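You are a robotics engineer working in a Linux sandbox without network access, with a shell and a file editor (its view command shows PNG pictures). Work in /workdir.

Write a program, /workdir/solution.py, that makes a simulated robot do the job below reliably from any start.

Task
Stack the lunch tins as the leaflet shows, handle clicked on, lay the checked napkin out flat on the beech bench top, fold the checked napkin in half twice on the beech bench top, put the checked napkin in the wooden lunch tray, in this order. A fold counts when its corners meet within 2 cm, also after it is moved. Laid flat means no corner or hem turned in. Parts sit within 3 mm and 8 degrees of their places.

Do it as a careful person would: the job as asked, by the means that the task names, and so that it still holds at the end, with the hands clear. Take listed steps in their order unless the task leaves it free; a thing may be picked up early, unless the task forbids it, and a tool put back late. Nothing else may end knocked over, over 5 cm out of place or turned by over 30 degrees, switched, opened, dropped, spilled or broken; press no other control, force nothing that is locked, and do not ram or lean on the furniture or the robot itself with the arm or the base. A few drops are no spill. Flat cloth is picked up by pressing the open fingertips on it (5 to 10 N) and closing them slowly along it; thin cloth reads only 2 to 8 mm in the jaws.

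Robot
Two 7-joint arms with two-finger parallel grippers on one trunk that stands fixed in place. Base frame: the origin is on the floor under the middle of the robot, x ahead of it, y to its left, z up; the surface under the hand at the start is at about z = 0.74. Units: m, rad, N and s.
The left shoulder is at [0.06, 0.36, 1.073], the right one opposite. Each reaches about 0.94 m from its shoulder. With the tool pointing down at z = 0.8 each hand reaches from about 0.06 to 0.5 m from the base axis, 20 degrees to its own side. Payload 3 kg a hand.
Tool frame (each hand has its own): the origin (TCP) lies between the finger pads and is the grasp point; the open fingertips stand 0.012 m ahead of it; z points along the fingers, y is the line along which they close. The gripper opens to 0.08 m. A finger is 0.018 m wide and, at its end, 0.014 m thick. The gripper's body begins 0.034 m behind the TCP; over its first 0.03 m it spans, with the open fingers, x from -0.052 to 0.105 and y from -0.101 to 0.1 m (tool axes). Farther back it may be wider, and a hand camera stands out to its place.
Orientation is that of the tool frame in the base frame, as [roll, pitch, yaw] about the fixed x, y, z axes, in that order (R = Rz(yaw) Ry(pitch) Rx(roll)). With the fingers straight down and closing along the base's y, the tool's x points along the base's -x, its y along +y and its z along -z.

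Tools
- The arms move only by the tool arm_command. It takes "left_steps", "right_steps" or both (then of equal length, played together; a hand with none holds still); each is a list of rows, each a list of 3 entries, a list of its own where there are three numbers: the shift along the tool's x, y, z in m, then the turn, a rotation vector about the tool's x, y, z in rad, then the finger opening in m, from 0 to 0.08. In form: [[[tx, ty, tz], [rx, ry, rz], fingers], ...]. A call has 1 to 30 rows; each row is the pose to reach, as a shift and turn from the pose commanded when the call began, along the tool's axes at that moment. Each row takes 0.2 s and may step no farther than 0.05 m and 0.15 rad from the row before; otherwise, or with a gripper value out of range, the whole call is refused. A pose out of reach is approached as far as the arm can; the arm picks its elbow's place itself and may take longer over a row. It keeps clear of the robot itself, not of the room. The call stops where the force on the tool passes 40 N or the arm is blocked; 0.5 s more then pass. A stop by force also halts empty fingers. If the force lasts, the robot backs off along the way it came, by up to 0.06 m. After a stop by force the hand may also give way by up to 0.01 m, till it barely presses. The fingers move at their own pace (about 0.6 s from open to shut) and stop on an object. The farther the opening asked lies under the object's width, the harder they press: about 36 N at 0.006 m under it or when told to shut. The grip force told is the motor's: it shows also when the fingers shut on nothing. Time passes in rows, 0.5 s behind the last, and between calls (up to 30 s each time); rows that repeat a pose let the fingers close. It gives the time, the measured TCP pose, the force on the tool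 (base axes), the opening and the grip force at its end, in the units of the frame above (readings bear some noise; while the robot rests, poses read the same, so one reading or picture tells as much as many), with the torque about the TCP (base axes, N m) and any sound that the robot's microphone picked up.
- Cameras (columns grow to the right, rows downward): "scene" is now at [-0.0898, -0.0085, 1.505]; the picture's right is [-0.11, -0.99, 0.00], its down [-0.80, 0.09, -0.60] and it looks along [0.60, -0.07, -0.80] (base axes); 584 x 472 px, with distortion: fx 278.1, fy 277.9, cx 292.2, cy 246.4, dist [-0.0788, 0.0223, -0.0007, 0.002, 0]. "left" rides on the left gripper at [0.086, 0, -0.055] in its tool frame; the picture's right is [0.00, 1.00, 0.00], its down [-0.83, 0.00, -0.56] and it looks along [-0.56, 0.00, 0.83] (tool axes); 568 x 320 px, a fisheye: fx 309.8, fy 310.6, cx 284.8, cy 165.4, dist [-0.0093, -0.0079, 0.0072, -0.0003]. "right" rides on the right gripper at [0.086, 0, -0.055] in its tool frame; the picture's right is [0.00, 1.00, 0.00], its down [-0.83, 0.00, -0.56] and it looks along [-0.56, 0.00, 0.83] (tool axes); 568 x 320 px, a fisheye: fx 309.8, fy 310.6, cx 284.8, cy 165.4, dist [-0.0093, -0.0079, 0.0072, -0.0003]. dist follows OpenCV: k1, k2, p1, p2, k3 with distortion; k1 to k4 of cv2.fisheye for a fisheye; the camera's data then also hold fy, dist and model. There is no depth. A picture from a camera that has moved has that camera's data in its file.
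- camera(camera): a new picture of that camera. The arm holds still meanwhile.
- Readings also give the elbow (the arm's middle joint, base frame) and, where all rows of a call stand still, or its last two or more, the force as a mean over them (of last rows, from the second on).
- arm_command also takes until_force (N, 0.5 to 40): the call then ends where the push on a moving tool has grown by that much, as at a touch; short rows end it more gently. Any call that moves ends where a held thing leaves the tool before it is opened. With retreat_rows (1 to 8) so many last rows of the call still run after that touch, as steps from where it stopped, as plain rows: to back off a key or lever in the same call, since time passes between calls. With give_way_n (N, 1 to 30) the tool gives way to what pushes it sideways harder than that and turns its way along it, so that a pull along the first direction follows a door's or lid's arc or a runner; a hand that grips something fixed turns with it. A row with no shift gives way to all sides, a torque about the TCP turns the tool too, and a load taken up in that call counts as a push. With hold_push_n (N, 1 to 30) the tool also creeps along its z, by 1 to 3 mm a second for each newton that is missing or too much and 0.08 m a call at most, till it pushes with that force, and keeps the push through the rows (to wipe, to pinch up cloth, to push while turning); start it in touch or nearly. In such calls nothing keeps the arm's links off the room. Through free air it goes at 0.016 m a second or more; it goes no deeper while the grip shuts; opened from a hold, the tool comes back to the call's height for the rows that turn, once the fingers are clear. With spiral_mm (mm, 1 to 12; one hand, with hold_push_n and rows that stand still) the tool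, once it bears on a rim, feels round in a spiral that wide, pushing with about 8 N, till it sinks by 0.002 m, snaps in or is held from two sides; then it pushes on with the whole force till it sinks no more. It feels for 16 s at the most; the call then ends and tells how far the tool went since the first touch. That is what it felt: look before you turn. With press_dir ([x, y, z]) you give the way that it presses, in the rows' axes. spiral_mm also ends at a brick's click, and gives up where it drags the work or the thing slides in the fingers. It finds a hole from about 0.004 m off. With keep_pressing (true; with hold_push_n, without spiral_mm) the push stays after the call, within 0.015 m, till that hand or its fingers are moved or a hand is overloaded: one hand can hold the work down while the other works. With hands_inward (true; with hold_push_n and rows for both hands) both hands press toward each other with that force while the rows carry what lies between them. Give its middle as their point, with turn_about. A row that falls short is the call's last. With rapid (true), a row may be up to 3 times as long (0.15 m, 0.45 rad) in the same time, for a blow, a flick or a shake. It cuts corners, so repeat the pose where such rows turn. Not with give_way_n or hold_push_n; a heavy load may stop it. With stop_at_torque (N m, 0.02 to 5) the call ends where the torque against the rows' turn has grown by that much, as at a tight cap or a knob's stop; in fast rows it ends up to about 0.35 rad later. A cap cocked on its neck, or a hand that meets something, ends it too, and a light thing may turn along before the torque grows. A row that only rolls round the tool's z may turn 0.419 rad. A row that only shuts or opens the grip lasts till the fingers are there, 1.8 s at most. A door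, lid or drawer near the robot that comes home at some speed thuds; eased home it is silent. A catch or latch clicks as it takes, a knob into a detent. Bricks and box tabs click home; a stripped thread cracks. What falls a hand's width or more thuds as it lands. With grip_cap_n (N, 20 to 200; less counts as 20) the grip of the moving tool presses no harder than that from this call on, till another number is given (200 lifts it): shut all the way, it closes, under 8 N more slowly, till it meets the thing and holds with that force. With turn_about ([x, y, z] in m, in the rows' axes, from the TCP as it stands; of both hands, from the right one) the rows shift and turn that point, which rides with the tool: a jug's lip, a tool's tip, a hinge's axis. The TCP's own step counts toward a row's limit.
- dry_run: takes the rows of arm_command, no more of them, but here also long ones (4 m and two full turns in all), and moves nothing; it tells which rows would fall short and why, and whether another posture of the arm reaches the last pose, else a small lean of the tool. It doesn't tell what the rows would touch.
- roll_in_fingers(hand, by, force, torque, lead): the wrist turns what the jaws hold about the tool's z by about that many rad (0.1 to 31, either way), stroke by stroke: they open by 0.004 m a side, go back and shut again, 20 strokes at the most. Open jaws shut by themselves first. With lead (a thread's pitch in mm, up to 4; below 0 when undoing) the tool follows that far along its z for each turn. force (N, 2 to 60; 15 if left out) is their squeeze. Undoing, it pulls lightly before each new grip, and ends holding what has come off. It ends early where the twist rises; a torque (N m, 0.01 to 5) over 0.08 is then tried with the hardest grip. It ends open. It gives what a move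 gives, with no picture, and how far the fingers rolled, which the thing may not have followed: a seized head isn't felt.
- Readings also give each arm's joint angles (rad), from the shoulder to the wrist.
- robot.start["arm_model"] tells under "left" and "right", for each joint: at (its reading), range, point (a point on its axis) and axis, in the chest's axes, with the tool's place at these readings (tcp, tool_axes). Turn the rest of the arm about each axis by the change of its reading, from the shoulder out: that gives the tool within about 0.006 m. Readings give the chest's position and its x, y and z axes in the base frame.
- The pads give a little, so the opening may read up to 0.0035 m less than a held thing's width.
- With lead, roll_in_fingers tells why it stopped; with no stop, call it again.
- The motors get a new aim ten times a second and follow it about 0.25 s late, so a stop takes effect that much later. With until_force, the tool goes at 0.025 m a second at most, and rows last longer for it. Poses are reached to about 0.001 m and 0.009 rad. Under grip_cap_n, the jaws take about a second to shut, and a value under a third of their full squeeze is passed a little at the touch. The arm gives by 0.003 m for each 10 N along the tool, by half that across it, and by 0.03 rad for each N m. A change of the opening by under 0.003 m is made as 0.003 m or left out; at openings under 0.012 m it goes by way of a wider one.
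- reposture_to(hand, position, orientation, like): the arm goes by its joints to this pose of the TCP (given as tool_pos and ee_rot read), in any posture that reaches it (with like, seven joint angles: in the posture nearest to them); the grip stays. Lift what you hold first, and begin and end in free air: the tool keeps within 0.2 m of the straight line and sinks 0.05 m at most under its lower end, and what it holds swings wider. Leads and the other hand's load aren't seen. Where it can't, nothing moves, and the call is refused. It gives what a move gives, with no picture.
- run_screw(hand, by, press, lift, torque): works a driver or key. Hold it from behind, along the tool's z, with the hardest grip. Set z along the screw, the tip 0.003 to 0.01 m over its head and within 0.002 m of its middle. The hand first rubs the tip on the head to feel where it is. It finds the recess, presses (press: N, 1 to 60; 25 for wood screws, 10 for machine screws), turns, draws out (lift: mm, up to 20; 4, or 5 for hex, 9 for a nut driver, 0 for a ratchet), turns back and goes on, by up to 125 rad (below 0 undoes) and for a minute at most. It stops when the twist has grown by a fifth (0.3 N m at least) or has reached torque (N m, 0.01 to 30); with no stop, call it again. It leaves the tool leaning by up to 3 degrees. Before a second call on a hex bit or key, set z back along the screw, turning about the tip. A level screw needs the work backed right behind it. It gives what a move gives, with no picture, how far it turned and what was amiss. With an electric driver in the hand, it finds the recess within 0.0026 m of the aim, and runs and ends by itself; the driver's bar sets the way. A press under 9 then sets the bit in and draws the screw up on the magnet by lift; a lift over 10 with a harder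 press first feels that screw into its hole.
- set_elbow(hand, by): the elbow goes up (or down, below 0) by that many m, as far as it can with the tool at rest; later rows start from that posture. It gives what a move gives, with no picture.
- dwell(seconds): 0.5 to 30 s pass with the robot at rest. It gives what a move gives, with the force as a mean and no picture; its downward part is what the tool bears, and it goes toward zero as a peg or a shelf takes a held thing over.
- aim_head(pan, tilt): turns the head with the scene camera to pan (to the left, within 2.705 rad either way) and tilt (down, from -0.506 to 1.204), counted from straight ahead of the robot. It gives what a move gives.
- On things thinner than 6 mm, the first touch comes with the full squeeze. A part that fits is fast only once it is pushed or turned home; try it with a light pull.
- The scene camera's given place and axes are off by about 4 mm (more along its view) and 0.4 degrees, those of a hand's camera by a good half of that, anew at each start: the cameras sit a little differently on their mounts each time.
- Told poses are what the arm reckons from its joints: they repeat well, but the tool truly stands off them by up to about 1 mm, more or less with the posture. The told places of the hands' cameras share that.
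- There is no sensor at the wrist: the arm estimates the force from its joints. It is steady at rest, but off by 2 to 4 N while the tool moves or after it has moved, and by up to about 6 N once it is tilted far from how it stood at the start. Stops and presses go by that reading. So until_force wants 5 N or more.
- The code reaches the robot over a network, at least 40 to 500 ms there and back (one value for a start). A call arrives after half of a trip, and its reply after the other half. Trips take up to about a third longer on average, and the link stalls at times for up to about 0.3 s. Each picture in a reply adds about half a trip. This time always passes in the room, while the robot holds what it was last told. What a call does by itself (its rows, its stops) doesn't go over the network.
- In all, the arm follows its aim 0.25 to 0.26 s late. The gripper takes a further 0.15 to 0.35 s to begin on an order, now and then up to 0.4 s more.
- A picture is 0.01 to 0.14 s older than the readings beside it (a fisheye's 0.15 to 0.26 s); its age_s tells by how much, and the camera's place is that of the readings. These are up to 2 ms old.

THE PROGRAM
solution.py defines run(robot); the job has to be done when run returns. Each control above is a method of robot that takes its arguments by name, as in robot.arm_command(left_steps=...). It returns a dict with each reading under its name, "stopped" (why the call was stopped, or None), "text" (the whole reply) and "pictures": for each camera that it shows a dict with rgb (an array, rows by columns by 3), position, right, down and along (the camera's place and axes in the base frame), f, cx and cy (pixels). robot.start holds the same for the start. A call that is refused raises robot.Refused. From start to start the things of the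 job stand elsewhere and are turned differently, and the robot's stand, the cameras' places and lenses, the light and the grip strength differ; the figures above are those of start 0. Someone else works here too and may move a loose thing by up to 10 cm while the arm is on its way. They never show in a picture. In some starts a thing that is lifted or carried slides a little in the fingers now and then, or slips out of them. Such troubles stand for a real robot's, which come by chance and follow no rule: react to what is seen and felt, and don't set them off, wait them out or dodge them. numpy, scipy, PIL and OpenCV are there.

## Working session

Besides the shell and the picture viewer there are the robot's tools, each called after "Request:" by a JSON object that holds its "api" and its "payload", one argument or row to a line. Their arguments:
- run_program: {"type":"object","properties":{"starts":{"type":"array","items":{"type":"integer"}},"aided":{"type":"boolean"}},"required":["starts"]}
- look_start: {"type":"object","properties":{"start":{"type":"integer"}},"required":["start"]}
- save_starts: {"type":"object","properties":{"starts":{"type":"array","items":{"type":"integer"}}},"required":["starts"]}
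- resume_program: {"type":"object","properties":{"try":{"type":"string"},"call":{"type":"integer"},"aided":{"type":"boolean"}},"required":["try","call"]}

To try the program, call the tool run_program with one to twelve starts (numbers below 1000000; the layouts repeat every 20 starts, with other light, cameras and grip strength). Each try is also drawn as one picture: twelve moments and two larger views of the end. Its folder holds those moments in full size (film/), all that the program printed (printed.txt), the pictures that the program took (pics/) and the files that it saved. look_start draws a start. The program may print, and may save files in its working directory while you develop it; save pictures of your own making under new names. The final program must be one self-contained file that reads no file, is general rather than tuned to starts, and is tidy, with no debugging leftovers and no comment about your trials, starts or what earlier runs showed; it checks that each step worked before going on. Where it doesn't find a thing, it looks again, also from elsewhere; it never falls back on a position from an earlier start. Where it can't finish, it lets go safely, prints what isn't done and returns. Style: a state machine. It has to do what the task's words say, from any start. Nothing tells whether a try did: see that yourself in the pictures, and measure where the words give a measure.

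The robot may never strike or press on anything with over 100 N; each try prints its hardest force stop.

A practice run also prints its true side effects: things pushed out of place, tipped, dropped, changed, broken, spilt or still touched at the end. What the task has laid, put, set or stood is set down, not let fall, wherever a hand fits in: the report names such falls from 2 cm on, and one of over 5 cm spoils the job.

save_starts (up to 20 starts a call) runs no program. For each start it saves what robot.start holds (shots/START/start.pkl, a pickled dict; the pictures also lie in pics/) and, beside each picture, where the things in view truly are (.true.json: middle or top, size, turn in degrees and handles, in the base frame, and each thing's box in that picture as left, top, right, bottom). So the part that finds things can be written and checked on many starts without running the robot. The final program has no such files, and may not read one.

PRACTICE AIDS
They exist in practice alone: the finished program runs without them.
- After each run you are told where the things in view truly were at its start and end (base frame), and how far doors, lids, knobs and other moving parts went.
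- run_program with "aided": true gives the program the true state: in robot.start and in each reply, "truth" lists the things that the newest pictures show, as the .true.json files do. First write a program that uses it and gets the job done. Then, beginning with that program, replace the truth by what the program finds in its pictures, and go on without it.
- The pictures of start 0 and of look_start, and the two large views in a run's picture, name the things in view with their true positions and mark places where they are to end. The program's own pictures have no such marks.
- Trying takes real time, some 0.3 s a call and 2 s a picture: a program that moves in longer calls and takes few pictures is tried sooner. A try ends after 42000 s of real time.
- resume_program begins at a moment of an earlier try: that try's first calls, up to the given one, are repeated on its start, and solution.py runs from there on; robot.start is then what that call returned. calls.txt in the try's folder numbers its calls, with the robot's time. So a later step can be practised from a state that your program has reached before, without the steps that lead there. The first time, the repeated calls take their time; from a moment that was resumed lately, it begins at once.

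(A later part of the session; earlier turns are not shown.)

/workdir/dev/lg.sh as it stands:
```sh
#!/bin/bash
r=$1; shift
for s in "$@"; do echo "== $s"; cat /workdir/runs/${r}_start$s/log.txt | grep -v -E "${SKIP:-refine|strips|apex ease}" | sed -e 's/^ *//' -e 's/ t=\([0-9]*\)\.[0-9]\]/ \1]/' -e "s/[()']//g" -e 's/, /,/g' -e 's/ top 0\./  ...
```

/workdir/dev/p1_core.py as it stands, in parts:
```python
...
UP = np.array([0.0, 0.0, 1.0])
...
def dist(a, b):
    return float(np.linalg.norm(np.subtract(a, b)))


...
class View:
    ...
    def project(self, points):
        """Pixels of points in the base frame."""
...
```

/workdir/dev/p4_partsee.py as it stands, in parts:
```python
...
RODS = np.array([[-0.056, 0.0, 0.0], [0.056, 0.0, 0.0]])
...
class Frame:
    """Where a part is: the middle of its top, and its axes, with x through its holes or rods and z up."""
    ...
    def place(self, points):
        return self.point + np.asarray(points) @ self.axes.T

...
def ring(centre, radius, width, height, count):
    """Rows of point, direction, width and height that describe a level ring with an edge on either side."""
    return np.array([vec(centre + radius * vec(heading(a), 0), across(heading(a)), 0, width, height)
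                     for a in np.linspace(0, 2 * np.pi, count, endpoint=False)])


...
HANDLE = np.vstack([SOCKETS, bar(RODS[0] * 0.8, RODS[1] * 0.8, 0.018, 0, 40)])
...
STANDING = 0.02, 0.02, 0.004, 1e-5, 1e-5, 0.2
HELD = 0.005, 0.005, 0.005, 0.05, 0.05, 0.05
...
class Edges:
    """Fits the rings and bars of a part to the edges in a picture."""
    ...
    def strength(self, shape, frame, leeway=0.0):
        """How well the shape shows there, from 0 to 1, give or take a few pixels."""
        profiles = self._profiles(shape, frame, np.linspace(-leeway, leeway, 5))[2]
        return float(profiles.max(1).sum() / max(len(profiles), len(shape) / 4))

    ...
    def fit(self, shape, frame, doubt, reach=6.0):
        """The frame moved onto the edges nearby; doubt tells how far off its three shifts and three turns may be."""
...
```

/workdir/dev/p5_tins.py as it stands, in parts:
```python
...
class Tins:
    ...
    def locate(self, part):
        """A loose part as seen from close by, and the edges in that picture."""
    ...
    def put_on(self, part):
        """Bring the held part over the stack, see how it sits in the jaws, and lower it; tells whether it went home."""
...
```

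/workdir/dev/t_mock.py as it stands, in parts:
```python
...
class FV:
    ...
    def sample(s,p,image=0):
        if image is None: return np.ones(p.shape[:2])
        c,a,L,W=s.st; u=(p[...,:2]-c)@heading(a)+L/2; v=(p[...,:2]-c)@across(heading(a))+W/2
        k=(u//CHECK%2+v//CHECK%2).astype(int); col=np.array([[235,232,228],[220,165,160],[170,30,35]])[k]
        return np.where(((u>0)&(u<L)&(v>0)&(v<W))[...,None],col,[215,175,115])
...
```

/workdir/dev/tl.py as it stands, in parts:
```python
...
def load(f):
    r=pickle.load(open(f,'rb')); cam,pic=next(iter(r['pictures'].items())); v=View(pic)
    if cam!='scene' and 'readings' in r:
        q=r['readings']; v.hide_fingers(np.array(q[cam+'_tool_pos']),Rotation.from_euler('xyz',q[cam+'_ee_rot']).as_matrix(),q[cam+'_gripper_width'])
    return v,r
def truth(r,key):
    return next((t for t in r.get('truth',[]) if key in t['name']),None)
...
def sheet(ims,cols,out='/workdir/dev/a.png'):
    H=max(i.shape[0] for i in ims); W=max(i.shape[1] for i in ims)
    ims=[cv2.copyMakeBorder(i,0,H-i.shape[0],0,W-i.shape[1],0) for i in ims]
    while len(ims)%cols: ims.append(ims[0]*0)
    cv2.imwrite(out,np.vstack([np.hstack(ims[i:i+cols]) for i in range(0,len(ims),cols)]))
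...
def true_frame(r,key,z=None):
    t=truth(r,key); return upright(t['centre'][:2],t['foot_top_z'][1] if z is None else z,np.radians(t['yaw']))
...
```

Request:
{"api": "run_program", "payload": {
  "starts": [4,24,44,64,3,6,8,10,11,12,16,18],
  "aided": true
}}

```text
start 4: the program ran to its end; ended at 158 s after 61 calls; force stops 0; side effects: lunch handle is still touched; picture: runs/028_start4/film.png
truly, at the start (base frame, m): green lunch carrier middle [0.425, 0.158, 0.831], turned -90.0 degrees; yellow enamel tin middle [0.4, 0.322, 0.774], turned -90.0 degrees; red enamel tin middle [0.53, 0.322, 0.774], turned -90.0 degrees; white enamel lid middle [0.555, 0.158, 0.767], turned -90.0 degrees; wooden carrier handle middle [0.675, 0.388, 0.749], turned 89.0 degrees; checked napkin middle [0.54, -0.131, 0.77], its own corners [[0.574, -0.149, 0.741], [0.527, -0.256, 0.741], [0.601, -0.135, 0.786], [0.466, 0.006, 0.768]], 20% lying open; beech bench top top [0.68, -0.13, 0.74], turned -90.0 degrees; lunch tray top [0.456, -0.398, 0.745], turned -103.0 degrees; wooden lunch tray middle [0.456, -0.398, 0.755], turned -103.0 degrees; lunch tins leaflet middle [0.899, 0.227, 0.873], turned -99.0 degrees; brown prep board middle [0.495, 0.24, 0.746], turned -90.0 degrees
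truly, at the end (base frame, m): green lunch carrier middle [0.453, 0.212, 0.831], turned -92.0 degrees; yellow enamel tin middle [0.4, 0.322, 0.774], turned -90.0 degrees; red enamel tin middle [0.53, 0.322, 0.774], turned -90.0 degrees; white enamel lid middle [0.554, 0.155, 0.767], turned -91.0 degrees; wooden carrier handle middle [0.454, 0.213, 0.912], turned 90.0 degrees; checked napkin middle [0.54, -0.131, 0.77], its own corners [[0.574, -0.149, 0.741], [0.527, -0.256, 0.741], [0.601, -0.135, 0.786], [0.466, 0.006, 0.768]], 20% lying open; beech bench top top [0.68, -0.13, 0.74], turned -90.0 degrees; lunch tray top [0.456, -0.398, 0.745], turned -103.0 degrees; brown prep board middle [0.495, 0.24, 0.746], turned -90.0 degrees; wooden lunch tray middle [0.456, -0.398, 0.755], turned -103.0 degrees; lunch tins leaflet middle [0.899, 0.227, 0.873], turned -99.0 degrees
time limit

start 24: the program ran to its end; ended at 152 s after 59 calls; force stops 0; side effects: none; picture: runs/028_start24/film.png
truly, at the start (base frame, m): green lunch carrier middle [0.425, 0.158, 0.831], turned -90.0 degrees; yellow enamel tin middle [0.4, 0.322, 0.774], turned -90.0 degrees; red enamel tin middle [0.53, 0.322, 0.774], turned -90.0 degrees; white enamel lid middle [0.555, 0.158, 0.767], turned -90.0 degrees; wooden carrier handle middle [0.675, 0.388, 0.749], turned 89.0 degrees; checked napkin middle [0.54, -0.131, 0.77], its own corners [[0.574, -0.149, 0.741], [0.527, -0.256, 0.741], [0.601, -0.135, 0.786], [0.466, 0.006, 0.768]], 20% lying open; beech bench top top [0.68, -0.13, 0.74], turned -90.0 degrees; lunch tray top [0.456, -0.398, 0.745], turned -103.0 degrees; wooden lunch tray middle [0.456, -0.398, 0.755], turned -103.0 degrees; brown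 prep board middle [0.495, 0.24, 0.746], turned -90.0 degrees; lunch tins leaflet middle [0.899, 0.227, 0.873], turned -99.0 degrees
truly, at the end (base frame, m): green lunch carrier middle [0.426, 0.156, 0.831], turned -90.0 degrees; yellow enamel tin middle [0.4, 0.322, 0.774], turned -90.0 degrees; red enamel tin middle [0.535, 0.325, 0.774], turned -91.0 degrees; white enamel lid middle [0.555, 0.158, 0.767], turned -90.0 degrees; wooden carrier handle middle [0.426, 0.156, 0.905], turned 89.0 degrees; checked napkin middle [0.54, -0.131, 0.77], its own corners [[0.574, -0.149, 0.741], [0.527, -0.256, 0.741], [0.601, -0.135, 0.786], [0.466, 0.006, 0.768]], 20% lying open; beech bench top top [0.68, -0.13, 0.74], turned -90.0 degrees; lunch tray top [0.456, -0.398, 0.745], turned -103.0 degrees; wooden lunch tray middle [0.456, -0.398, 0.755], turned -103.0 degrees
not done: the tins are not stacked with the handle clicked on; the napkin is not laid out flat; the napkin is not folded twice; the napkin is not in the tray; the tray is not back in its place

start 44: the program ran to its end; ended at 152 s after 60 calls; force stops 2, the hardest at 67 N; side effects: none; picture: runs/028_start44/film.png
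truly, at the start (base frame, m): green lunch carrier middle [0.425, 0.158, 0.831], turned -90.0 degrees; yellow enamel tin middle [0.4, 0.322, 0.774], turned -90.0 degrees; red enamel tin middle [0.53, 0.322, 0.774], turned -90.0 degrees; white enamel lid middle [0.555, 0.158, 0.767], turned -90.0 degrees; wooden carrier handle middle [0.675, 0.389, 0.749], turned 89.0 degrees; checked napkin middle [0.54, -0.131, 0.77], its own corners [[0.574, -0.149, 0.741], [0.527, -0.256, 0.741], [0.601, -0.135, 0.786], [0.466, 0.006, 0.768]], 20% lying open; beech bench top top [0.68, -0.13, 0.74], turned -90.0 degrees; lunch tray top [0.456, -0.398, 0.745], turned -103.0 degrees; wooden lunch tray middle [0.456, -0.398, 0.755], turned -103.0 degrees; brown prep board middle [0.495, 0.24, 0.746], turned -90.0 degrees; lunch tins leaflet middle [0.898, 0.227, 0.873], turned -99.0 degrees; oblong dish middle [0.71, -0.56, 0.75], turned -90.0 degrees
truly, at the end (base frame, m): green lunch carrier middle [0.426, 0.157, 0.831], turned -90.0 degrees; yellow enamel tin middle [0.4, 0.322, 0.774], turned -90.0 degrees; red enamel tin middle [0.53, 0.322, 0.774], turned -90.0 degrees; white enamel lid middle [0.555, 0.158, 0.767], turned -90.0 degrees; wooden carrier handle middle [0.48, 0.239, 0.761], turned 98.0 degrees; checked napkin middle [0.54, -0.131, 0.77], its own corners [[0.574, -0.149, 0.741], [0.527, -0.256, 0.741], [0.601, -0.135, 0.786], [0.466, 0.006, 0.768]], 20% lying open; beech bench top top [0.68, -0.13, 0.74], turned -90.0 degrees; lunch tray top [0.456, -0.398, 0.745], turned -103.0 degrees; brown prep board middle [0.495, 0.24, 0.746], turned -90.0 degrees; wooden lunch tray middle [0.456, -0.398, 0.755], turned -103.0 degrees
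stack_tins: stopped in row 4 (left hand): the held thing left the tool; the comman
stack_tins: stopped in row 4 (left hand): the force on the tool passed its limit a
stack_tins: stopped in row 8 (left hand): the force on the tool passed its limit a
time limit

start 64: the program ran to its end; ended at 108 s after 42 calls; force stops 0; side effects: none; picture: runs/028_start64/film.png
truly, at the start (base frame, m): green lunch carrier middle [0.425, 0.158, 0.831], turned -90.0 degrees; yellow enamel tin middle [0.4, 0.322, 0.774], turned -90.0 degrees; red enamel tin middle [0.53, 0.322, 0.774], turned -90.0 degrees; white enamel lid middle [0.555, 0.158, 0.767], turned -90.0 degrees; wooden carrier handle middle [0.675, 0.389, 0.749], turned 89.0 degrees; checked napkin middle [0.54, -0.131, 0.77], its own corners [[0.574, -0.149, 0.741], [0.527, -0.256, 0.741], [0.601, -0.135, 0.786], [0.466, 0.006, 0.768]], 20% lying open; beech bench top top [0.68, -0.13, 0.74], turned -90.0 degrees; lunch tray top [0.456, -0.398, 0.745], turned -103.0 degrees; brown prep board middle [0.495, 0.24, 0.746], turned -90.0 degrees; wooden lunch tray middle [0.456, -0.398, 0.755], turned -103.0 degrees; lunch tins leaflet middle [0.898, 0.227, 0.873], turned -99.0 degrees
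truly, at the end (base frame, m): green lunch carrier middle [0.421, 0.152, 0.831], turned -90.0 degrees; yellow enamel tin middle [0.4, 0.322, 0.774], turned -90.0 degrees; red enamel tin middle [0.53, 0.322, 0.774], turned -90.0 degrees; white enamel lid middle [0.555, 0.158, 0.767], turned -90.0 degrees; wooden carrier handle middle [0.421, 0.152, 0.905], turned 90.0 degrees; checked napkin middle [0.54, -0.131, 0.77], its own corners [[0.574, -0.149, 0.741], [0.527, -0.256, 0.741], [0.601, -0.135, 0.786], [0.466, 0.006, 0.768]], 20% lying open; beech bench top top [0.68, -0.13, 0.74], turned -90.0 degrees; lunch tray top [0.456, -0.398, 0.745], turned -103.0 degrees; wooden lunch tray middle [0.456, -0.398, 0.755], turned -103.0 degrees
not done: the tins are not stacked with the handle clicked on; the napkin is not laid out flat; the napkin is not folded twice; the napkin is not in the tray; the tray is not back in its place

start 3: the program ran to its end; ended at 332 s after 139 calls; force stops 0; side effects: none; picture: runs/028_start3/film.png
truly, at the start (base frame, m): green lunch carrier middle [0.406, 0.277, 0.831], turned -100.0 degrees; yellow enamel tin middle [0.41, 0.442, 0.774], turned -100.0 degrees; red enamel tin middle [0.538, 0.42, 0.774], turned -100.0 degrees; white enamel lid middle [0.534, 0.254, 0.767], turned -100.0 degrees; wooden carrier handle middle [0.632, 0.397, 0.76], turned -100.0 degrees; checked napkin middle [0.54, -0.031, 0.77], its own corners [[0.574, -0.049, 0.741], [0.527, -0.156, 0.741], [0.601, -0.035, 0.786], [0.466, 0.106, 0.768]], 20% lying open; beech bench top top [0.68, -0.03, 0.74], turned -90.0 degrees; lunch tray top [0.459, -0.394, 0.745], turned -98.0 degrees; brown prep board middle [0.489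, 0.345, 0.746], turned -100.0 degrees; wooden lunch tray middle [0.459, -0.394, 0.755], turned -98.0 degrees; oblong dish middle [0.71, -0.46, 0.75], turned -90.0 degrees; olive soap middle [0.79, -0.46, 0.754], turned -90.0 degrees; lunch tins leaflet middle [0.916, 0.236, 0.873], turned -101.0 degrees
truly, at the end (base frame, m): green lunch carrier middle [0.406, 0.277, 0.831], turned -100.0 degrees; yellow enamel tin middle [0.41, 0.442, 0.774], turned -100.0 degrees; red enamel tin middle [0.538, 0.42, 0.774], turned -100.0 degrees; white enamel lid middle [0.534, 0.254, 0.767], turned -100.0 degrees; wooden carrier handle middle [0.632, 0.397, 0.76], turned -100.0 degrees; checked napkin middle [0.519, -0.294, 0.749], its own corners [[0.442, -0.227, 0.758], [0.505, -0.205, 0.746], [0.483, -0.196, 0.746], [0.439, -0.244, 0.746]], 25% lying open; beech bench top top [0.68, -0.03, 0.74], turned -90.0 degrees; lunch tray top [0.531, -0.288, 0.745], turned -90.0 degrees; wooden lunch tray middle [0.531, -0.288, 0.755], turned -90.0 degrees; brown prep board middle [0.489, 0.345, 0.746], turned -100.0 degrees; oblong dish middle [0.71, -0.46, 0.75], turned -90.0 degrees; olive soap middle [0.79, -0.46, 0.754], turned -90.0 degrees
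fill_tray: the fold is not neat
time limit

start 6: the program ran to its end; ended at 330 s after 151 calls; force stops 0; side effects: none; picture: runs/028_start6/film.png
truly, at the start (base frame, m): green lunch carrier middle [0.408, 0.322, 0.831], turned -96.0 degrees; yellow enamel tin middle [0.402, 0.488, 0.774], turned -96.0 degrees; red enamel tin middle [0.531, 0.474, 0.774], turned -96.0 degrees; white enamel lid middle [0.538, 0.308, 0.767], turned -96.0 degrees; wooden carrier handle middle [0.627, 0.456, 0.76], turned -96.0 degrees; checked napkin middle [0.54, 0.019, 0.77], its own corners [[0.574, 0.001, 0.741], [0.527, -0.106, 0.741], [0.601, 0.015, 0.786], [0.466, 0.156, 0.768]], 20% lying open; beech bench top top [0.68, 0.02, 0.74], turned -90.0 degrees; lunch tray top [0.46, -0.256, 0.745], turned -106.0 degrees; wooden lunch tray middle [0.46, -0.256, 0.755], turned -106.0 degrees; brown prep board middle [0.487, 0.396, 0.746], turned -96.0 degrees
truly, at the end (base frame, m): green lunch carrier middle [0.408, 0.322, 0.831], turned -96.0 degrees; yellow enamel tin middle [0.402, 0.488, 0.774], turned -96.0 degrees; red enamel tin middle [0.531, 0.474, 0.774], turned -96.0 degrees; white enamel lid middle [0.538, 0.308, 0.767], turned -96.0 degrees; wooden carrier handle middle [0.627, 0.456, 0.76], turned -96.0 degrees; checked napkin middle [0.576, -0.074, 0.741], its own corners [[0.746, -0.25, 0.746], [0.399, -0.23, 0.741], [0.406, 0.103, 0.747], [0.755, 0.097, 0.741]], 97% lying open; beech bench top top [0.68, 0.02, 0.74], turned -90.0 degrees; lunch tray top [0.47, -0.445, 0.745], turned -90.0 degrees; brown prep board middle [0.487, 0.396, 0.746], turned -96.0 degrees
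fold_twice: the napkin's lower half is not to be seen
time limit

start 8: the program ran to its end; ended at 335 s after 137 calls; force stops 0; side effects: none; picture: runs/028_start8/film.png
truly, at the start (base frame, m): green lunch carrier middle [0.478, 0.193, 0.831], turned -96.0 degrees; yellow enamel tin middle [0.47, 0.358, 0.774], turned -96.0 degrees; red enamel tin middle [0.599, 0.345, 0.774], turned -96.0 degrees; white enamel lid middle [0.608, 0.18, 0.767], turned -96.0 degrees; wooden carrier handle middle [0.695, 0.328, 0.76], turned -96.0 degrees; checked napkin middle [0.59, -0.131, 0.77], its own corners [[0.624, -0.149, 0.741], [0.577, -0.256, 0.741], [0.651, -0.135, 0.786], [0.516, 0.006, 0.768]], 20% lying open; beech bench top top [0.73, -0.13, 0.74], turned -90.0 degrees; lunch tray top [0.497, -0.469, 0.745], turned -92.0 degrees; brown prep board middle [0.556, 0.267, 0.746], turned -96.0 degrees; wooden lunch tray middle [0.497, -0.469, 0.755], turned -92.0 degrees; oblong dish middle [0.76, -0.56, 0.75], turned -90.0 degrees
truly, at the end (base frame, m): green lunch carrier middle [0.478, 0.193, 0.831], turned -96.0 degrees; yellow enamel tin middle [0.47, 0.358, 0.774], turned -96.0 degrees; red enamel tin middle [0.599, 0.345, 0.774], turned -96.0 degrees; white enamel lid middle [0.608, 0.18, 0.767], turned -96.0 degrees; wooden carrier handle middle [0.695, 0.328, 0.76], turned -96.0 degrees; checked napkin middle [0.554, -0.173, 0.743], its own corners [[0.408, -0.348, 0.751], [0.401, -0.009, 0.741], [0.737, -0.002, 0.741], [0.7, -0.349, 0.751]], 90% lying open; beech bench top top [0.73, -0.13, 0.74], turned -90.0 degrees; lunch tray top [0.517, -0.499, 0.745], turned -90.0 degrees; brown prep board middle [0.556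, 0.267, 0.746], turned -96.0 degrees
time limit

start 10: the program ran to its end; ended at 331 s after 162 calls; force stops 0; side effects: lunch napkin is still touched; picture: runs/028_start10/film.png
truly, at the start (base frame, m): green lunch carrier middle [0.339, 0.278, 0.831], turned -87.0 degrees; yellow enamel tin middle [0.305, 0.441, 0.774], turned -87.0 degrees; red enamel tin middle [0.435, 0.448, 0.774], turned -87.0 degrees; white enamel lid middle [0.468, 0.285, 0.767], turned -87.0 degrees; wooden carrier handle middle [0.554, 0.426, 0.76], turned -92.0 degrees; checked napkin middle [0.44, -0.031, 0.77], its own corners [[0.474, -0.049, 0.741], [0.427, -0.156, 0.741], [0.501, -0.035, 0.786], [0.366, 0.106, 0.768]], 20% lying open; beech bench top top [0.58, -0.03, 0.74], turned -90.0 degrees; lunch tray top [0.359, -0.342, 0.745], turned -98.0 degrees; brown prep board middle [0.404, 0.364, 0.746], turned -87.0 degrees; lunch tins leaflet middle [0.776, 0.318, 0.873], turned -79.0 degrees; wooden lunch tray middle [0.359, -0.342, 0.755], turned -98.0 degrees; oblong dish middle [0.61, -0.46, 0.75], turned -90.0 degrees; olive soap middle [0.69, -0.46, 0.754], turned -90.0 degrees
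truly, at the end (base frame, m): green lunch carrier middle [0.339, 0.278, 0.831], turned -87.0 degrees; yellow enamel tin middle [0.305, 0.441, 0.774], turned -87.0 degrees; red enamel tin middle [0.435, 0.448, 0.774], turned -87.0 degrees; white enamel lid middle [0.468, 0.285, 0.767], turned -87.0 degrees; wooden carrier handle middle [0.554, 0.426, 0.76], turned -92.0 degrees; checked napkin middle [0.595, -0.302, 0.775], its own corners [[0.493, -0.225, 0.744], [0.629, -0.436, 0.807], [0.591, -0.349, 0.745], [0.53, -0.116, 0.741]], 25% lying open; beech bench top top [0.58, -0.03, 0.74], turned -90.0 degrees; lunch tray top [0.393, -0.502, 0.745], turned -90.0 degrees; oblong dish middle [0.61, -0.46, 0.75], turned -90.0 degrees; olive soap middle [0.69, -0.46, 0.754], turned -90.0 degrees; wooden lunch tray middle [0.393, -0.502, 0.755], turned -90.0 degrees; brown prep board middle [0.404, 0.364, 0.746], turned -87.0 degrees
fold_twice: the napkin's lower half is not to be seen
time limit

start 11: the program ran to its end; ended at 334 s after 148 calls; force stops 3, the hardest at 137 N; side effects: none; picture: runs/028_start11/film.png
truly, at the start (base frame, m): green lunch carrier middle [0.381, 0.25, 0.831], turned -92.0 degrees; yellow enamel tin middle [0.363, 0.415, 0.774], turned -92.0 degrees; red enamel tin middle [0.493, 0.41, 0.774], turned -92.0 degrees; white enamel lid middle [0.511, 0.245, 0.767], turned -92.0 degrees; wooden carrier handle middle [0.589, 0.399, 0.76], turned -92.0 degrees; checked napkin middle [0.49, -0.081, 0.77], its own corners [[0.524, -0.099, 0.741], [0.477, -0.206, 0.741], [0.551, -0.085, 0.786], [0.416, 0.056, 0.768]], 20% lying open; beech bench top top [0.63, -0.08, 0.74], turned -90.0 degrees; lunch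 tray top [0.439, -0.404, 0.745], turned -75.0 degrees; lunch tins leaflet middle [0.787, 0.247, 0.873], turned -106.0 degrees; wooden lunch tray middle [0.439, -0.404, 0.755], turned -75.0 degrees; oblong dish middle [0.66, -0.51, 0.75], turned -90.0 degrees; olive soap middle [0.74, -0.51, 0.754], turned -90.0 degrees; brown prep board middle [0.455, 0.329, 0.746], turned -92.0 degrees
truly, at the end (base frame, m): green lunch carrier middle [0.381, 0.25, 0.831], turned -92.0 degrees; yellow enamel tin middle [0.363, 0.415, 0.774], turned -92.0 degrees; red enamel tin middle [0.493, 0.41, 0.774], turned -92.0 degrees; white enamel lid middle [0.511, 0.245, 0.767], turned -92.0 degrees; wooden carrier handle middle [0.589, 0.399, 0.76], turned -92.0 degrees; checked napkin middle [0.551, -0.182, 0.741], its own corners [[0.416, 0.01, 0.751], [0.751, -0.037, 0.741], [0.687, -0.386, 0.741], [0.352, -0.321, 0.741]], 96% lying open; beech bench top top [0.63, -0.08, 0.74], turned -90.0 degrees; lunch tray top [0.455, -0.54, 0.745], turned -94.0 degrees; wooden lunch tray middle [0.455, -0.54, 0.755], turned -94.0 degrees; oblong dish middle [0.66, -0.51, 0.75], turned -90.0 degrees; olive soap middle [0.74, -0.51, 0.754], turned -90.0 degrees; lunch tins leaflet middle [0.789, 0.248, 0.873], turned -105.0 degrees; brown prep board middle [0.455, 0.329, 0.746], turned -92.0 degrees
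flatten: stopped in row 10 (right hand): the force on the tool passed its limit
flatten: stopped in row 11 (right hand): the force on the tool passed its limit
flatten: stopped in row 10 (right hand): the force on the tool passed its limit
time limit

start 12: the program ran to its end; ended at 332 s after 146 calls; force stops 0; side effects: none; picture: runs/028_start12/film.png
truly, at the start (base frame, m): green lunch carrier middle [0.491, 0.247, 0.831], turned -89.0 degrees; yellow enamel tin middle [0.462, 0.41, 0.774], turned -89.0 degrees; red enamel tin middle [0.592, 0.413, 0.774], turned -89.0 degrees; white enamel lid middle [0.621, 0.25, 0.767], turned -89.0 degrees; wooden carrier handle middle [0.689, 0.409, 0.76], turned -89.0 degrees; checked napkin middle [0.591, -0.078, 0.768], its own corners [[0.624, -0.098, 0.74], [0.57, -0.19, 0.741], [0.64, -0.076, 0.782], [0.575, 0.037, 0.774]], 16% lying open; beech bench top top [0.73, -0.08, 0.74], turned -90.0 degrees; lunch tray top [0.531, -0.352, 0.745], turned -64.0 degrees; brown prep board middle [0.559, 0.33, 0.746], turned -89.0 degrees; lunch tins leaflet middle [0.866, 0.293, 0.873], turned -85.0 degrees; wooden lunch tray middle [0.531, -0.352, 0.755], turned -64.0 degrees
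truly, at the end (base frame, m): green lunch carrier middle [0.491, 0.247, 0.831], turned -89.0 degrees; yellow enamel tin middle [0.462, 0.41, 0.774], turned -89.0 degrees; red enamel tin middle [0.592, 0.413, 0.774], turned -89.0 degrees; white enamel lid middle [0.621, 0.25, 0.767], turned -89.0 degrees; wooden carrier handle middle [0.689, 0.409, 0.76], turned -89.0 degrees; checked napkin middle [0.571, -0.193, 0.761], its own corners [[0.578, -0.09, 0.741], [0.566, -0.13, 0.742], [0.643, -0.232, 0.741], [0.544, -0.177, 0.741]], 19% lying open; beech bench top top [0.73, -0.08, 0.74], turned -90.0 degrees; lunch tray top [0.517, -0.525, 0.745], turned -90.0 degrees; wooden lunch tray middle [0.517, -0.525, 0.755], turned -90.0 degrees; oblong dish middle [0.76, -0.51, 0.75], turned -90.0 degrees; olive soap middle [0.84, -0.51, 0.754], turned -90.0 degrees; brown prep board middle [0.559, 0.33, 0.746], turned -89.0 degrees
fold_twice: the napkin's lower half is not to be seen
flatten: the napkin's far end is not to be seen
time limit

start 16: the program ran to its end; ended at 333 s after 154 calls; force stops 1, the hardest at 49 N; side effects: none; picture: runs/028_start16/film.png
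truly, at the start (base frame, m): green lunch carrier middle [0.47, 0.163, 0.831], turned -89.0 degrees; yellow enamel tin middle [0.442, 0.326, 0.774], turned -89.0 degrees; red enamel tin middle [0.572, 0.328, 0.774], turned -89.0 degrees; white enamel lid middle [0.6, 0.165, 0.767], turned -89.0 degrees; wooden carrier handle middle [0.669, 0.323, 0.76], turned -89.0 degrees; checked napkin middle [0.603, -0.111, 0.766], its own corners [[0.625, -0.138, 0.741], [0.563, -0.227, 0.743], [0.643, -0.166, 0.746], [0.608, 0.007, 0.741]], 18% lying open; beech bench top top [0.73, -0.13, 0.74], turned -90.0 degrees; lunch tray top [0.524, -0.388, 0.745], turned -66.0 degrees; wooden lunch tray middle [0.524, -0.388, 0.755], turned -66.0 degrees; brown prep board middle [0.538, 0.246, 0.746], turned -89.0 degrees; oblong dish middle [0.76, -0.56, 0.75], turned -90.0 degrees; lunch tins leaflet middle [0.966, 0.115, 0.873], turned -81.0 degrees; olive soap middle [0.84, -0.56, 0.754], turned -90.0 degrees
truly, at the end (base frame, m): green lunch carrier middle [0.47, 0.163, 0.831], turned -89.0 degrees; yellow enamel tin middle [0.442, 0.326, 0.774], turned -89.0 degrees; red enamel tin middle [0.572, 0.328, 0.774], turned -89.0 degrees; white enamel lid middle [0.6, 0.165, 0.767], turned -89.0 degrees; wooden carrier handle middle [0.669, 0.323, 0.76], turned -89.0 degrees; checked napkin middle [0.5, -0.174, 0.742], its own corners [[0.71, -0.022, 0.75], [0.384, -0.072, 0.741], [0.389, -0.408, 0.753], [0.387, -0.075, 0.748]], 53% lying open; beech bench top top [0.73, -0.13, 0.74], turned -90.0 degrees; lunch tray top [0.513, -0.585, 0.745], turned -90.0 degrees; brown prep board middle [0.538, 0.246, 0.746], turned -89.0 degrees
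time limit

start 18: the program ran to its end; ended at 332 s after 151 calls; force stops 0; side effects: lunch napkin is still touched; picture: runs/028_start18/film.png
truly, at the start (base frame, m): green lunch carrier middle [0.38, 0.133, 0.831], turned -99.0 degrees; yellow enamel tin middle [0.38, 0.299, 0.774], turned -99.0 degrees; red enamel tin middle [0.508, 0.279, 0.774], turned -99.0 degrees; white enamel lid middle [0.508, 0.113, 0.767], turned -99.0 degrees; wooden carrier handle middle [0.603, 0.257, 0.76], turned -99.0 degrees; checked napkin middle [0.49, -0.181, 0.77], its own corners [[0.524, -0.199, 0.741], [0.477, -0.306, 0.741], [0.551, -0.185, 0.786], [0.416, -0.044, 0.768]], 20% lying open; beech bench top top [0.63, -0.18, 0.74], turned -90.0 degrees; lunch tray top [0.387, -0.536, 0.745], turned -95.0 degrees; brown prep board middle [0.461, 0.203, 0.746], turned -99.0 degrees; wooden lunch tray middle [0.387, -0.536, 0.755], turned -95.0 degrees; lunch tins leaflet middle [0.874, 0.17, 0.873], turned -93.0 degrees
truly, at the end (base frame, m): green lunch carrier middle [0.38, 0.133, 0.831], turned -99.0 degrees; yellow enamel tin middle [0.38, 0.299, 0.774], turned -99.0 degrees; red enamel tin middle [0.508, 0.279, 0.774], turned -99.0 degrees; white enamel lid middle [0.508, 0.113, 0.767], turned -99.0 degrees; wooden carrier handle middle [0.603, 0.257, 0.76], turned -99.0 degrees; checked napkin middle [0.594, -0.268, 0.803], its own corners [[0.608, -0.11, 0.741], [0.522, -0.264, 0.75], [0.576, -0.214, 0.854], [0.551, -0.208, 0.909]], 19% lying open; beech bench top top [0.63, -0.18, 0.74], turned -90.0 degrees; lunch tray top [0.421, -0.633, 0.745], turned -90.0 degrees; oblong dish middle [0.66, -0.61, 0.75], turned -90.0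 degrees; olive soap middle [0.74, -0.61, 0.754], turned -90.0 degrees; wooden lunch tray middle [0.421, -0.633, 0.755], turned -90.0 degrees; brown prep board middle [0.461, 0.203, 0.746], turned -99.0 degrees
fold_twice: the napkin's lower half is not to be seen
time limit
```

```bash
cd /workdir; SKIP="changed by|## |survey|below" W=210 dev/lg.sh 028 4 24 44 64 | sed 's/located //' | cut -c1-200
```

```text
== 4
handle [676.097,393.0037,754.8875] 89.861 -91.4789
handle [675,388,749] 89/90
jaws 0.0147 0.7642
rolled 0.0105 [-0.6,0.3,1.0]
handle [591.0731,246.7032,767.283] 97.3876 -82.9083
handle [591,243,760] 97/180
jaws 0.0172 0.7672
held [0.2,2.7,1.1] [1.0,-1.7,0.4] 0.3301 0.4623
handle [586.6052,249.9354,770.1595] 89.6038 -89.4981
handle [586,245,765] 90/172
jaws 0.0181 0.7669
held [-0.6,2.1,4.5] [0.9,-0.3,0.5] 0.4383 0.494
down 18.4158 0.0105
held [-0.1,0.2,-0.9] [0.7,-0.2,-0.2] 0.4618 0.4905
down 15.3832 0.0083
[61 157] stopped in row 8 left hand: it sank and bears again,or is held from two sides; the comm
press  0.0002 [-0.4,0.0,1.3] [the left tool went since the first touch: [0.0,0.0019,-0.0077]]
== 24
handle [673.9174,392.459,756.0956] 89.6096 -91.8325
handle [675,388,749] 89/90
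jaws 0.0149 0.7639
rolled 0.0115 [1.6,0.0,1.3]
handle [480.2161,236.1778,764.2538] 91.0767 -90.4835
handle [482,236,761] 90/90
jaws 0.0152 0.7677
rolled 0.0135 [0.5,0.1,1.1]
handle [472.4908,242.4458,768.4345] 90.183 -90.6361
handle [473,239,760] 90/0
jaws 0.0172 0.7668
held [-0.5,0.8,1.9] [0.0,0.2,-0.0] 0.4873 0.6629
down 0.7647 -0.0017
press  snap
-0.0032 [-6.0,5.1,28.9] 
green [426,156,831] -90/0 handle [426,156,905] 89/0
== 44
handle [677.5686,387.0266,755.4108] 89.343 -91.655
handle [675,389,749] 89/90
jaws 0.015 0.7643
[16 40] stopped in row 4 left hand: the held thing left the tool; the commanded pose is now the 
TROUBLE stopped in row 4 left hand: the held thing left the tool; the commanded pose is now the measured o []
handle [681.5902,389.9526,753.7146] 110.1563 -70.3967
handle [680,392,749] 110/90
jaws 0.015 0.764
[33 81] stopped in row 4 left hand: the force on the tool passed its limit at 67 N the readings
TROUBLE stopped in row 4 left hand: the force on the tool passed its limit at 67 N the readings are from  []
handle [474.8944,244.1529,765.0197] 97.9923 -83.0258
handle [474,245,760] 98/180
jaws 0.0174 0.7671
held [1.9,3.3,0.1] [1.2,0.6,-0.1] 0.3578 0.5038
handle [478.7984,239.3952,761.4733] 98.7879 96.5451
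handle [480,239,761] 98/90
[57 147] stopped in row 8 left hand: the force on the tool passed its limit at 44 N the readings
TROUBLE stopped in row 8 left hand: the force on the tool passed its limit at 44 N the readings are from  []
== 64
handle [675.6414,391.9467,754.048] 89.3646 -91.3827
handle [675,389,749] 89/90
jaws 0.0147 0.7646
rolled 0.0055 [0.0,-0.1,0.5]
handle [460.8592,246.7251,764.744] 92.9633 -88.3498
handle [461,243,760] 93/0
jaws 0.0171 0.7676
held [-0.1,1.2,-3.4] [0.6,-0.2,-0.2] 0.4542 0.6024
down 4.2195 0.0011
press  snap -0.0 [-6.9,5.8,29.6] 
green [421,152,831] -90/0 handle [421,152,905] 90/0
```

```bash
cd /workdir/dev; cat > t_h4.py <<'E'
from tl import *
ims=[]
for s in (4,44,24,64):
  for f in sorted(glob.glob('../runs/028_start%d/*locate.pkl'%s)+glob.glob('../runs/028_start%d/*put_on.pkl'%s)[:9]):
    v,r=load(f); t=truth(r,'handle')
    if not t or dist(t['centre'][:2],v.place[:2])>0.13: continue
    fr=true_frame(r,'handle'); e=min(fr.place(RODS),key=lambda p:dist(p,v.place)); c=np.int32(v.project(e-UP*.006)); h=int(0.02*310/dist(e,v.place))
    im=cv2.copyMakeBorder(v.rgb[...,::-1],h,h,h,h,0)[c[1]:c[1]+2*h,c[0]:c[0]+2*h]
    if im.shape[0]<2*h: continue
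    im=cv2.resize(im[::-1,::-1],(170,170),interpolation=cv2.INTER_CUBIC); cv2.putText(im,f.split('start')[-1][:-7]+' %d'%t['tilt'],(3,12),0,.45,(0,255,0)); ims.append(im)
sheet(ims[:24],8)
E
python3 t_h4.py
```

```text
(no output)
```

View /workdir/dev/a.png

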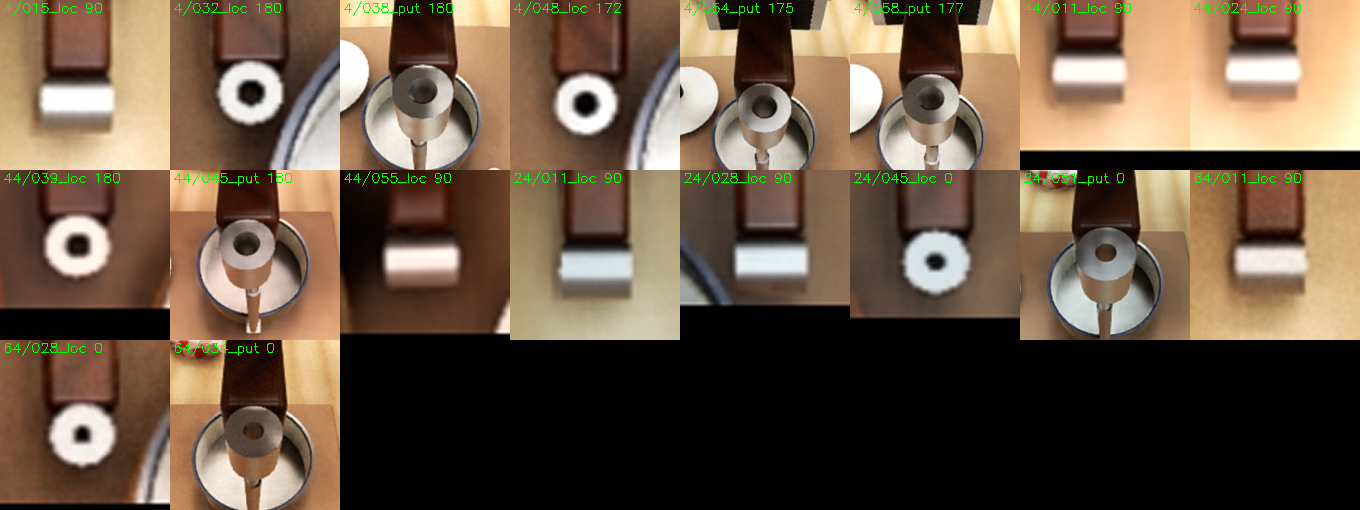

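```bash
cd /workdir/dev; cat > t_h5.py <<'E'
from tl import *
def hole(e,h):
    out=[]
    for rod in RODS:
        f=e.fit(ring(0*rod,0.007,0,0,30),Frame(h.place(rod),h.axes),(.002,.002,1e-5,1e-5,1e-5,1e-5),2)
        if e.view.sample(f.point[None,None],e.view.clear)[0,0]<.99: continue
        rs=np.linspace(0.0012,0.0045,34); s=[e.strength(ring(0*rod,r,0,0,30),f) for r in rs]
        out.append(round(rs[np.argmax(s)]*1000,1))
    return out
res={}
for f in sorted(glob.glob('../runs/02[578]_start*/*locate.pkl')+glob.glob('../runs/02[78]_start*/*put_on.pkl')):
    v,r=load(f); t=truth(r,'handle')
    if not t or dist(t['centre'][:2],v.place[:2])>0.11 or 30<t['tilt']<150: continue
    if 'put' in f and t['centre'][2]<0.9: continue
    e=Edges(v); h=e.fit(HANDLE,true_frame(r,'handle'),STANDING if 'loc' in f else HELD,8)
    if e.strength(HANDLE,h)<.3: continue
    res.setdefault((f[-8:-4],t['tilt']>90),[]).append(hole(e,h))
for k in res: print(k,str(res[k]).replace('np.float64','').replace('(','').replace(')','').replace(' ',''))
E
python3 t_h5.py
```

```text
('cate', False) [[1.6,1.3],[1.7,1.2],[1.7,1.3],[1.8,1.4],[1.7,1.3],[1.6,1.2],[1.8,1.3],[1.6,1.2],[1.4,1.3],[1.6,1.2],[1.3,1.3],[1.9,4.5],[2.0,1.3],[1.9,1.2],[1.5,1.3],[1.6,1.4],[1.5,1.2],[1.5],[1.9,1.2],[1.7],[1.9,1.3],[1.6,1.2],[1.3,1.6],[1.7,1.2]]
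('t_on', False) [[2.3],[2.2],[2.2],[1.3],[2.3],[2.2],[2.3],[2.3],[2.3],[2.3]]
('cate', True) [[2.1,2.6],[2.0,2.2],[1.5,2.3]]
('t_on', True) [[3.3],[1.6],[1.3],[2.4]]
```

```bash
cd /workdir; SKIP="changed by|survey|tray \[|berth|plan|close_look|far_end|take_apex|press|locate" W=150 dev/lg.sh 028 3 6 | sed 's/open //' 
```

```text
== 3
variant 0.007 0.033 0.08
## look_round 0.0
## stack_tins 3.8
## park_tray 20.6
## flatten 41.1
[18 45] flatten 0.20 ^825 [[574,-49,0],[527,-156,0],[601,-35,45],[466,106,27]]
flat? 0.1931 0.0 0.352 0
span 0.4078
[50 122] flatten 0.98 ^754 [[753,-262,4],[421,-321,0],[346,8,0],[685,81,0]]
flat? 0.9654 0.8301 0.0177 4
[67 164] flatten 0.99 ^751 [[690,65,2],[747,-273,0],[407,-336,0],[348,8,2]]
flat? 0.9779 0.9586 0.0092 4
## fold_once 164.0
[69 169] middle_grips 0.99 ^751 [[690,65,2],[747,-273,0],[407,-336,0],[348,8,2]]
border left -0.2272 0.6662
[70 169] middle_grips 0.99 ^751 [[690,65,2],[747,-273,0],[407,-336,0],[348,8,2]]
border right -0.9778 1.0534
[77 184] hoist 0.08 ^940 [[471,81,23],[771,-82,29],[779,-84,21],[468,78,26]]
[82 198] folded 0.51 ^753 [[448,34,3],[755,-118,1],[762,-118,0],[443,32,0]]
folded [-0.004,-0.0018,-0.0033,-0.0007] 0.9873
## fold_twice 198.5
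[94 223] taken 0.47 ^806 [[470,7,40],[747,-110,1],[755,-109,0],[460,-11,37]]
[96 227] hoist 0.06 top 1.108 [[436,64,341],[446,54,24],[440,58,15],[439,44,338]]
[98 233] onto_lower_half 0.33 ^892 [[659,109,125],[462,64,5],[451,61,1],[662,89,122]]
[99 233] onto_lower_half 0.33 ^892 [[659,109,125],[462,64,5],[451,61,1],[662,89,122]]
lower [-15.3723,-30.8496] 5.7418 0.1732
[105 248] folded 0.27 ^760 [[476,47,2],[461,64,5],[450,61,4],[475,24,6]]
folded [-0.0003,-0.0021,0.002,0.0023] 1.011
## fetch_tray 248.4
## fill_tray 267.5
[115 271] folded 0.27 ^760 [[476,47,2],[461,64,5],[450,61,4],[475,24,6]]
folded [-0.0007,-0.0018,0.0019,0.0018] 1.0084
[127 296] taken 0.23 ^795 [[474,53,5],[463,69,5],[452,67,2],[478,29,10]]
[129 300] hoist 0.09 ^926 [[396,-222,35],[418,-207,15],[419,-197,10],[420,-242,17]]
[135 319] folded 0.25 ^764 [[442,-227,17],[505,-205,5],[483,-196,5],[439,-244,5]]
folded [0.0084,0.007,-0.0003,0.0326] 1.1261
TROUBLE the fold is not neat []
## park_tray 327.9
== 6
variant 0.018 0.033 0.2
## look_round 0.0
## stack_tins 4.3
## park_tray 19.2
## flatten 38.0
[18 42] flatten 0.20 ^825 [[574,1,0],[527,-106,0],[601,15,45],[466,156,27]]
flat? 0.1999 0.0 0.352 0
span 0.4038
[50 113] flatten 0.97 ^755 [[755,-248,0],[409,-248,0],[403,90,8],[752,105,0]]
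flat? 0.9908 0.828 0.0082 4
## fold_once 113.0
[52 117] middle_grips 0.97 ^755 [[755,-248,0],[409,-248,0],[403,90,8],[752,105,0]]
border left -0.274 0.6121
[53 117] middle_grips 0.97 ^755 [[755,-248,0],[409,-248,0],[403,90,8],[752,105,0]]
border right -2.3025 1.1372
[60 129] hoist 0.10 ^940 [[784,19,20],[780,19,24],[451,129,24],[455,151,23]]
[65 140] folded 0.50 ^758 [[761,-36,1],[761,-47,2],[430,78,0],[429,86,8]]
folded [-0.0024,0.0012,0.0042,0.0023] 1.0216
## fold_twice 140.7
[77 167] taken 0.48 ^800 [[751,-27,1],[752,-39,3],[420,71,0],[445,49,38]]
[79 170] hoist 0.17 top 1.096 [[496,77,17],[434,18,7],[554,-85,177],[473,89,337]]
[81 174] onto_lower_half 0.29 ^881 [[530,64,14],[466,31,0],[619,-120,0],[698,87,119]]
TROUBLE the napkins lower half is not to be seen []
## park_tray 181.5
## flatten 184.5
[87 188] flatten 0.26 ^802 [[623,70,0],[519,11,0],[617,-196,0],[572,-10,24]]
flat? 0.2339 0.0 0.352 0
span 0.3861
[119 258] flatten 0.81 ^772 [[740,82,5],[654,-229,0],[399,-248,0],[406,88,0]]
flat? 0.8228 0.0 0.352 0
span 0.4081
```

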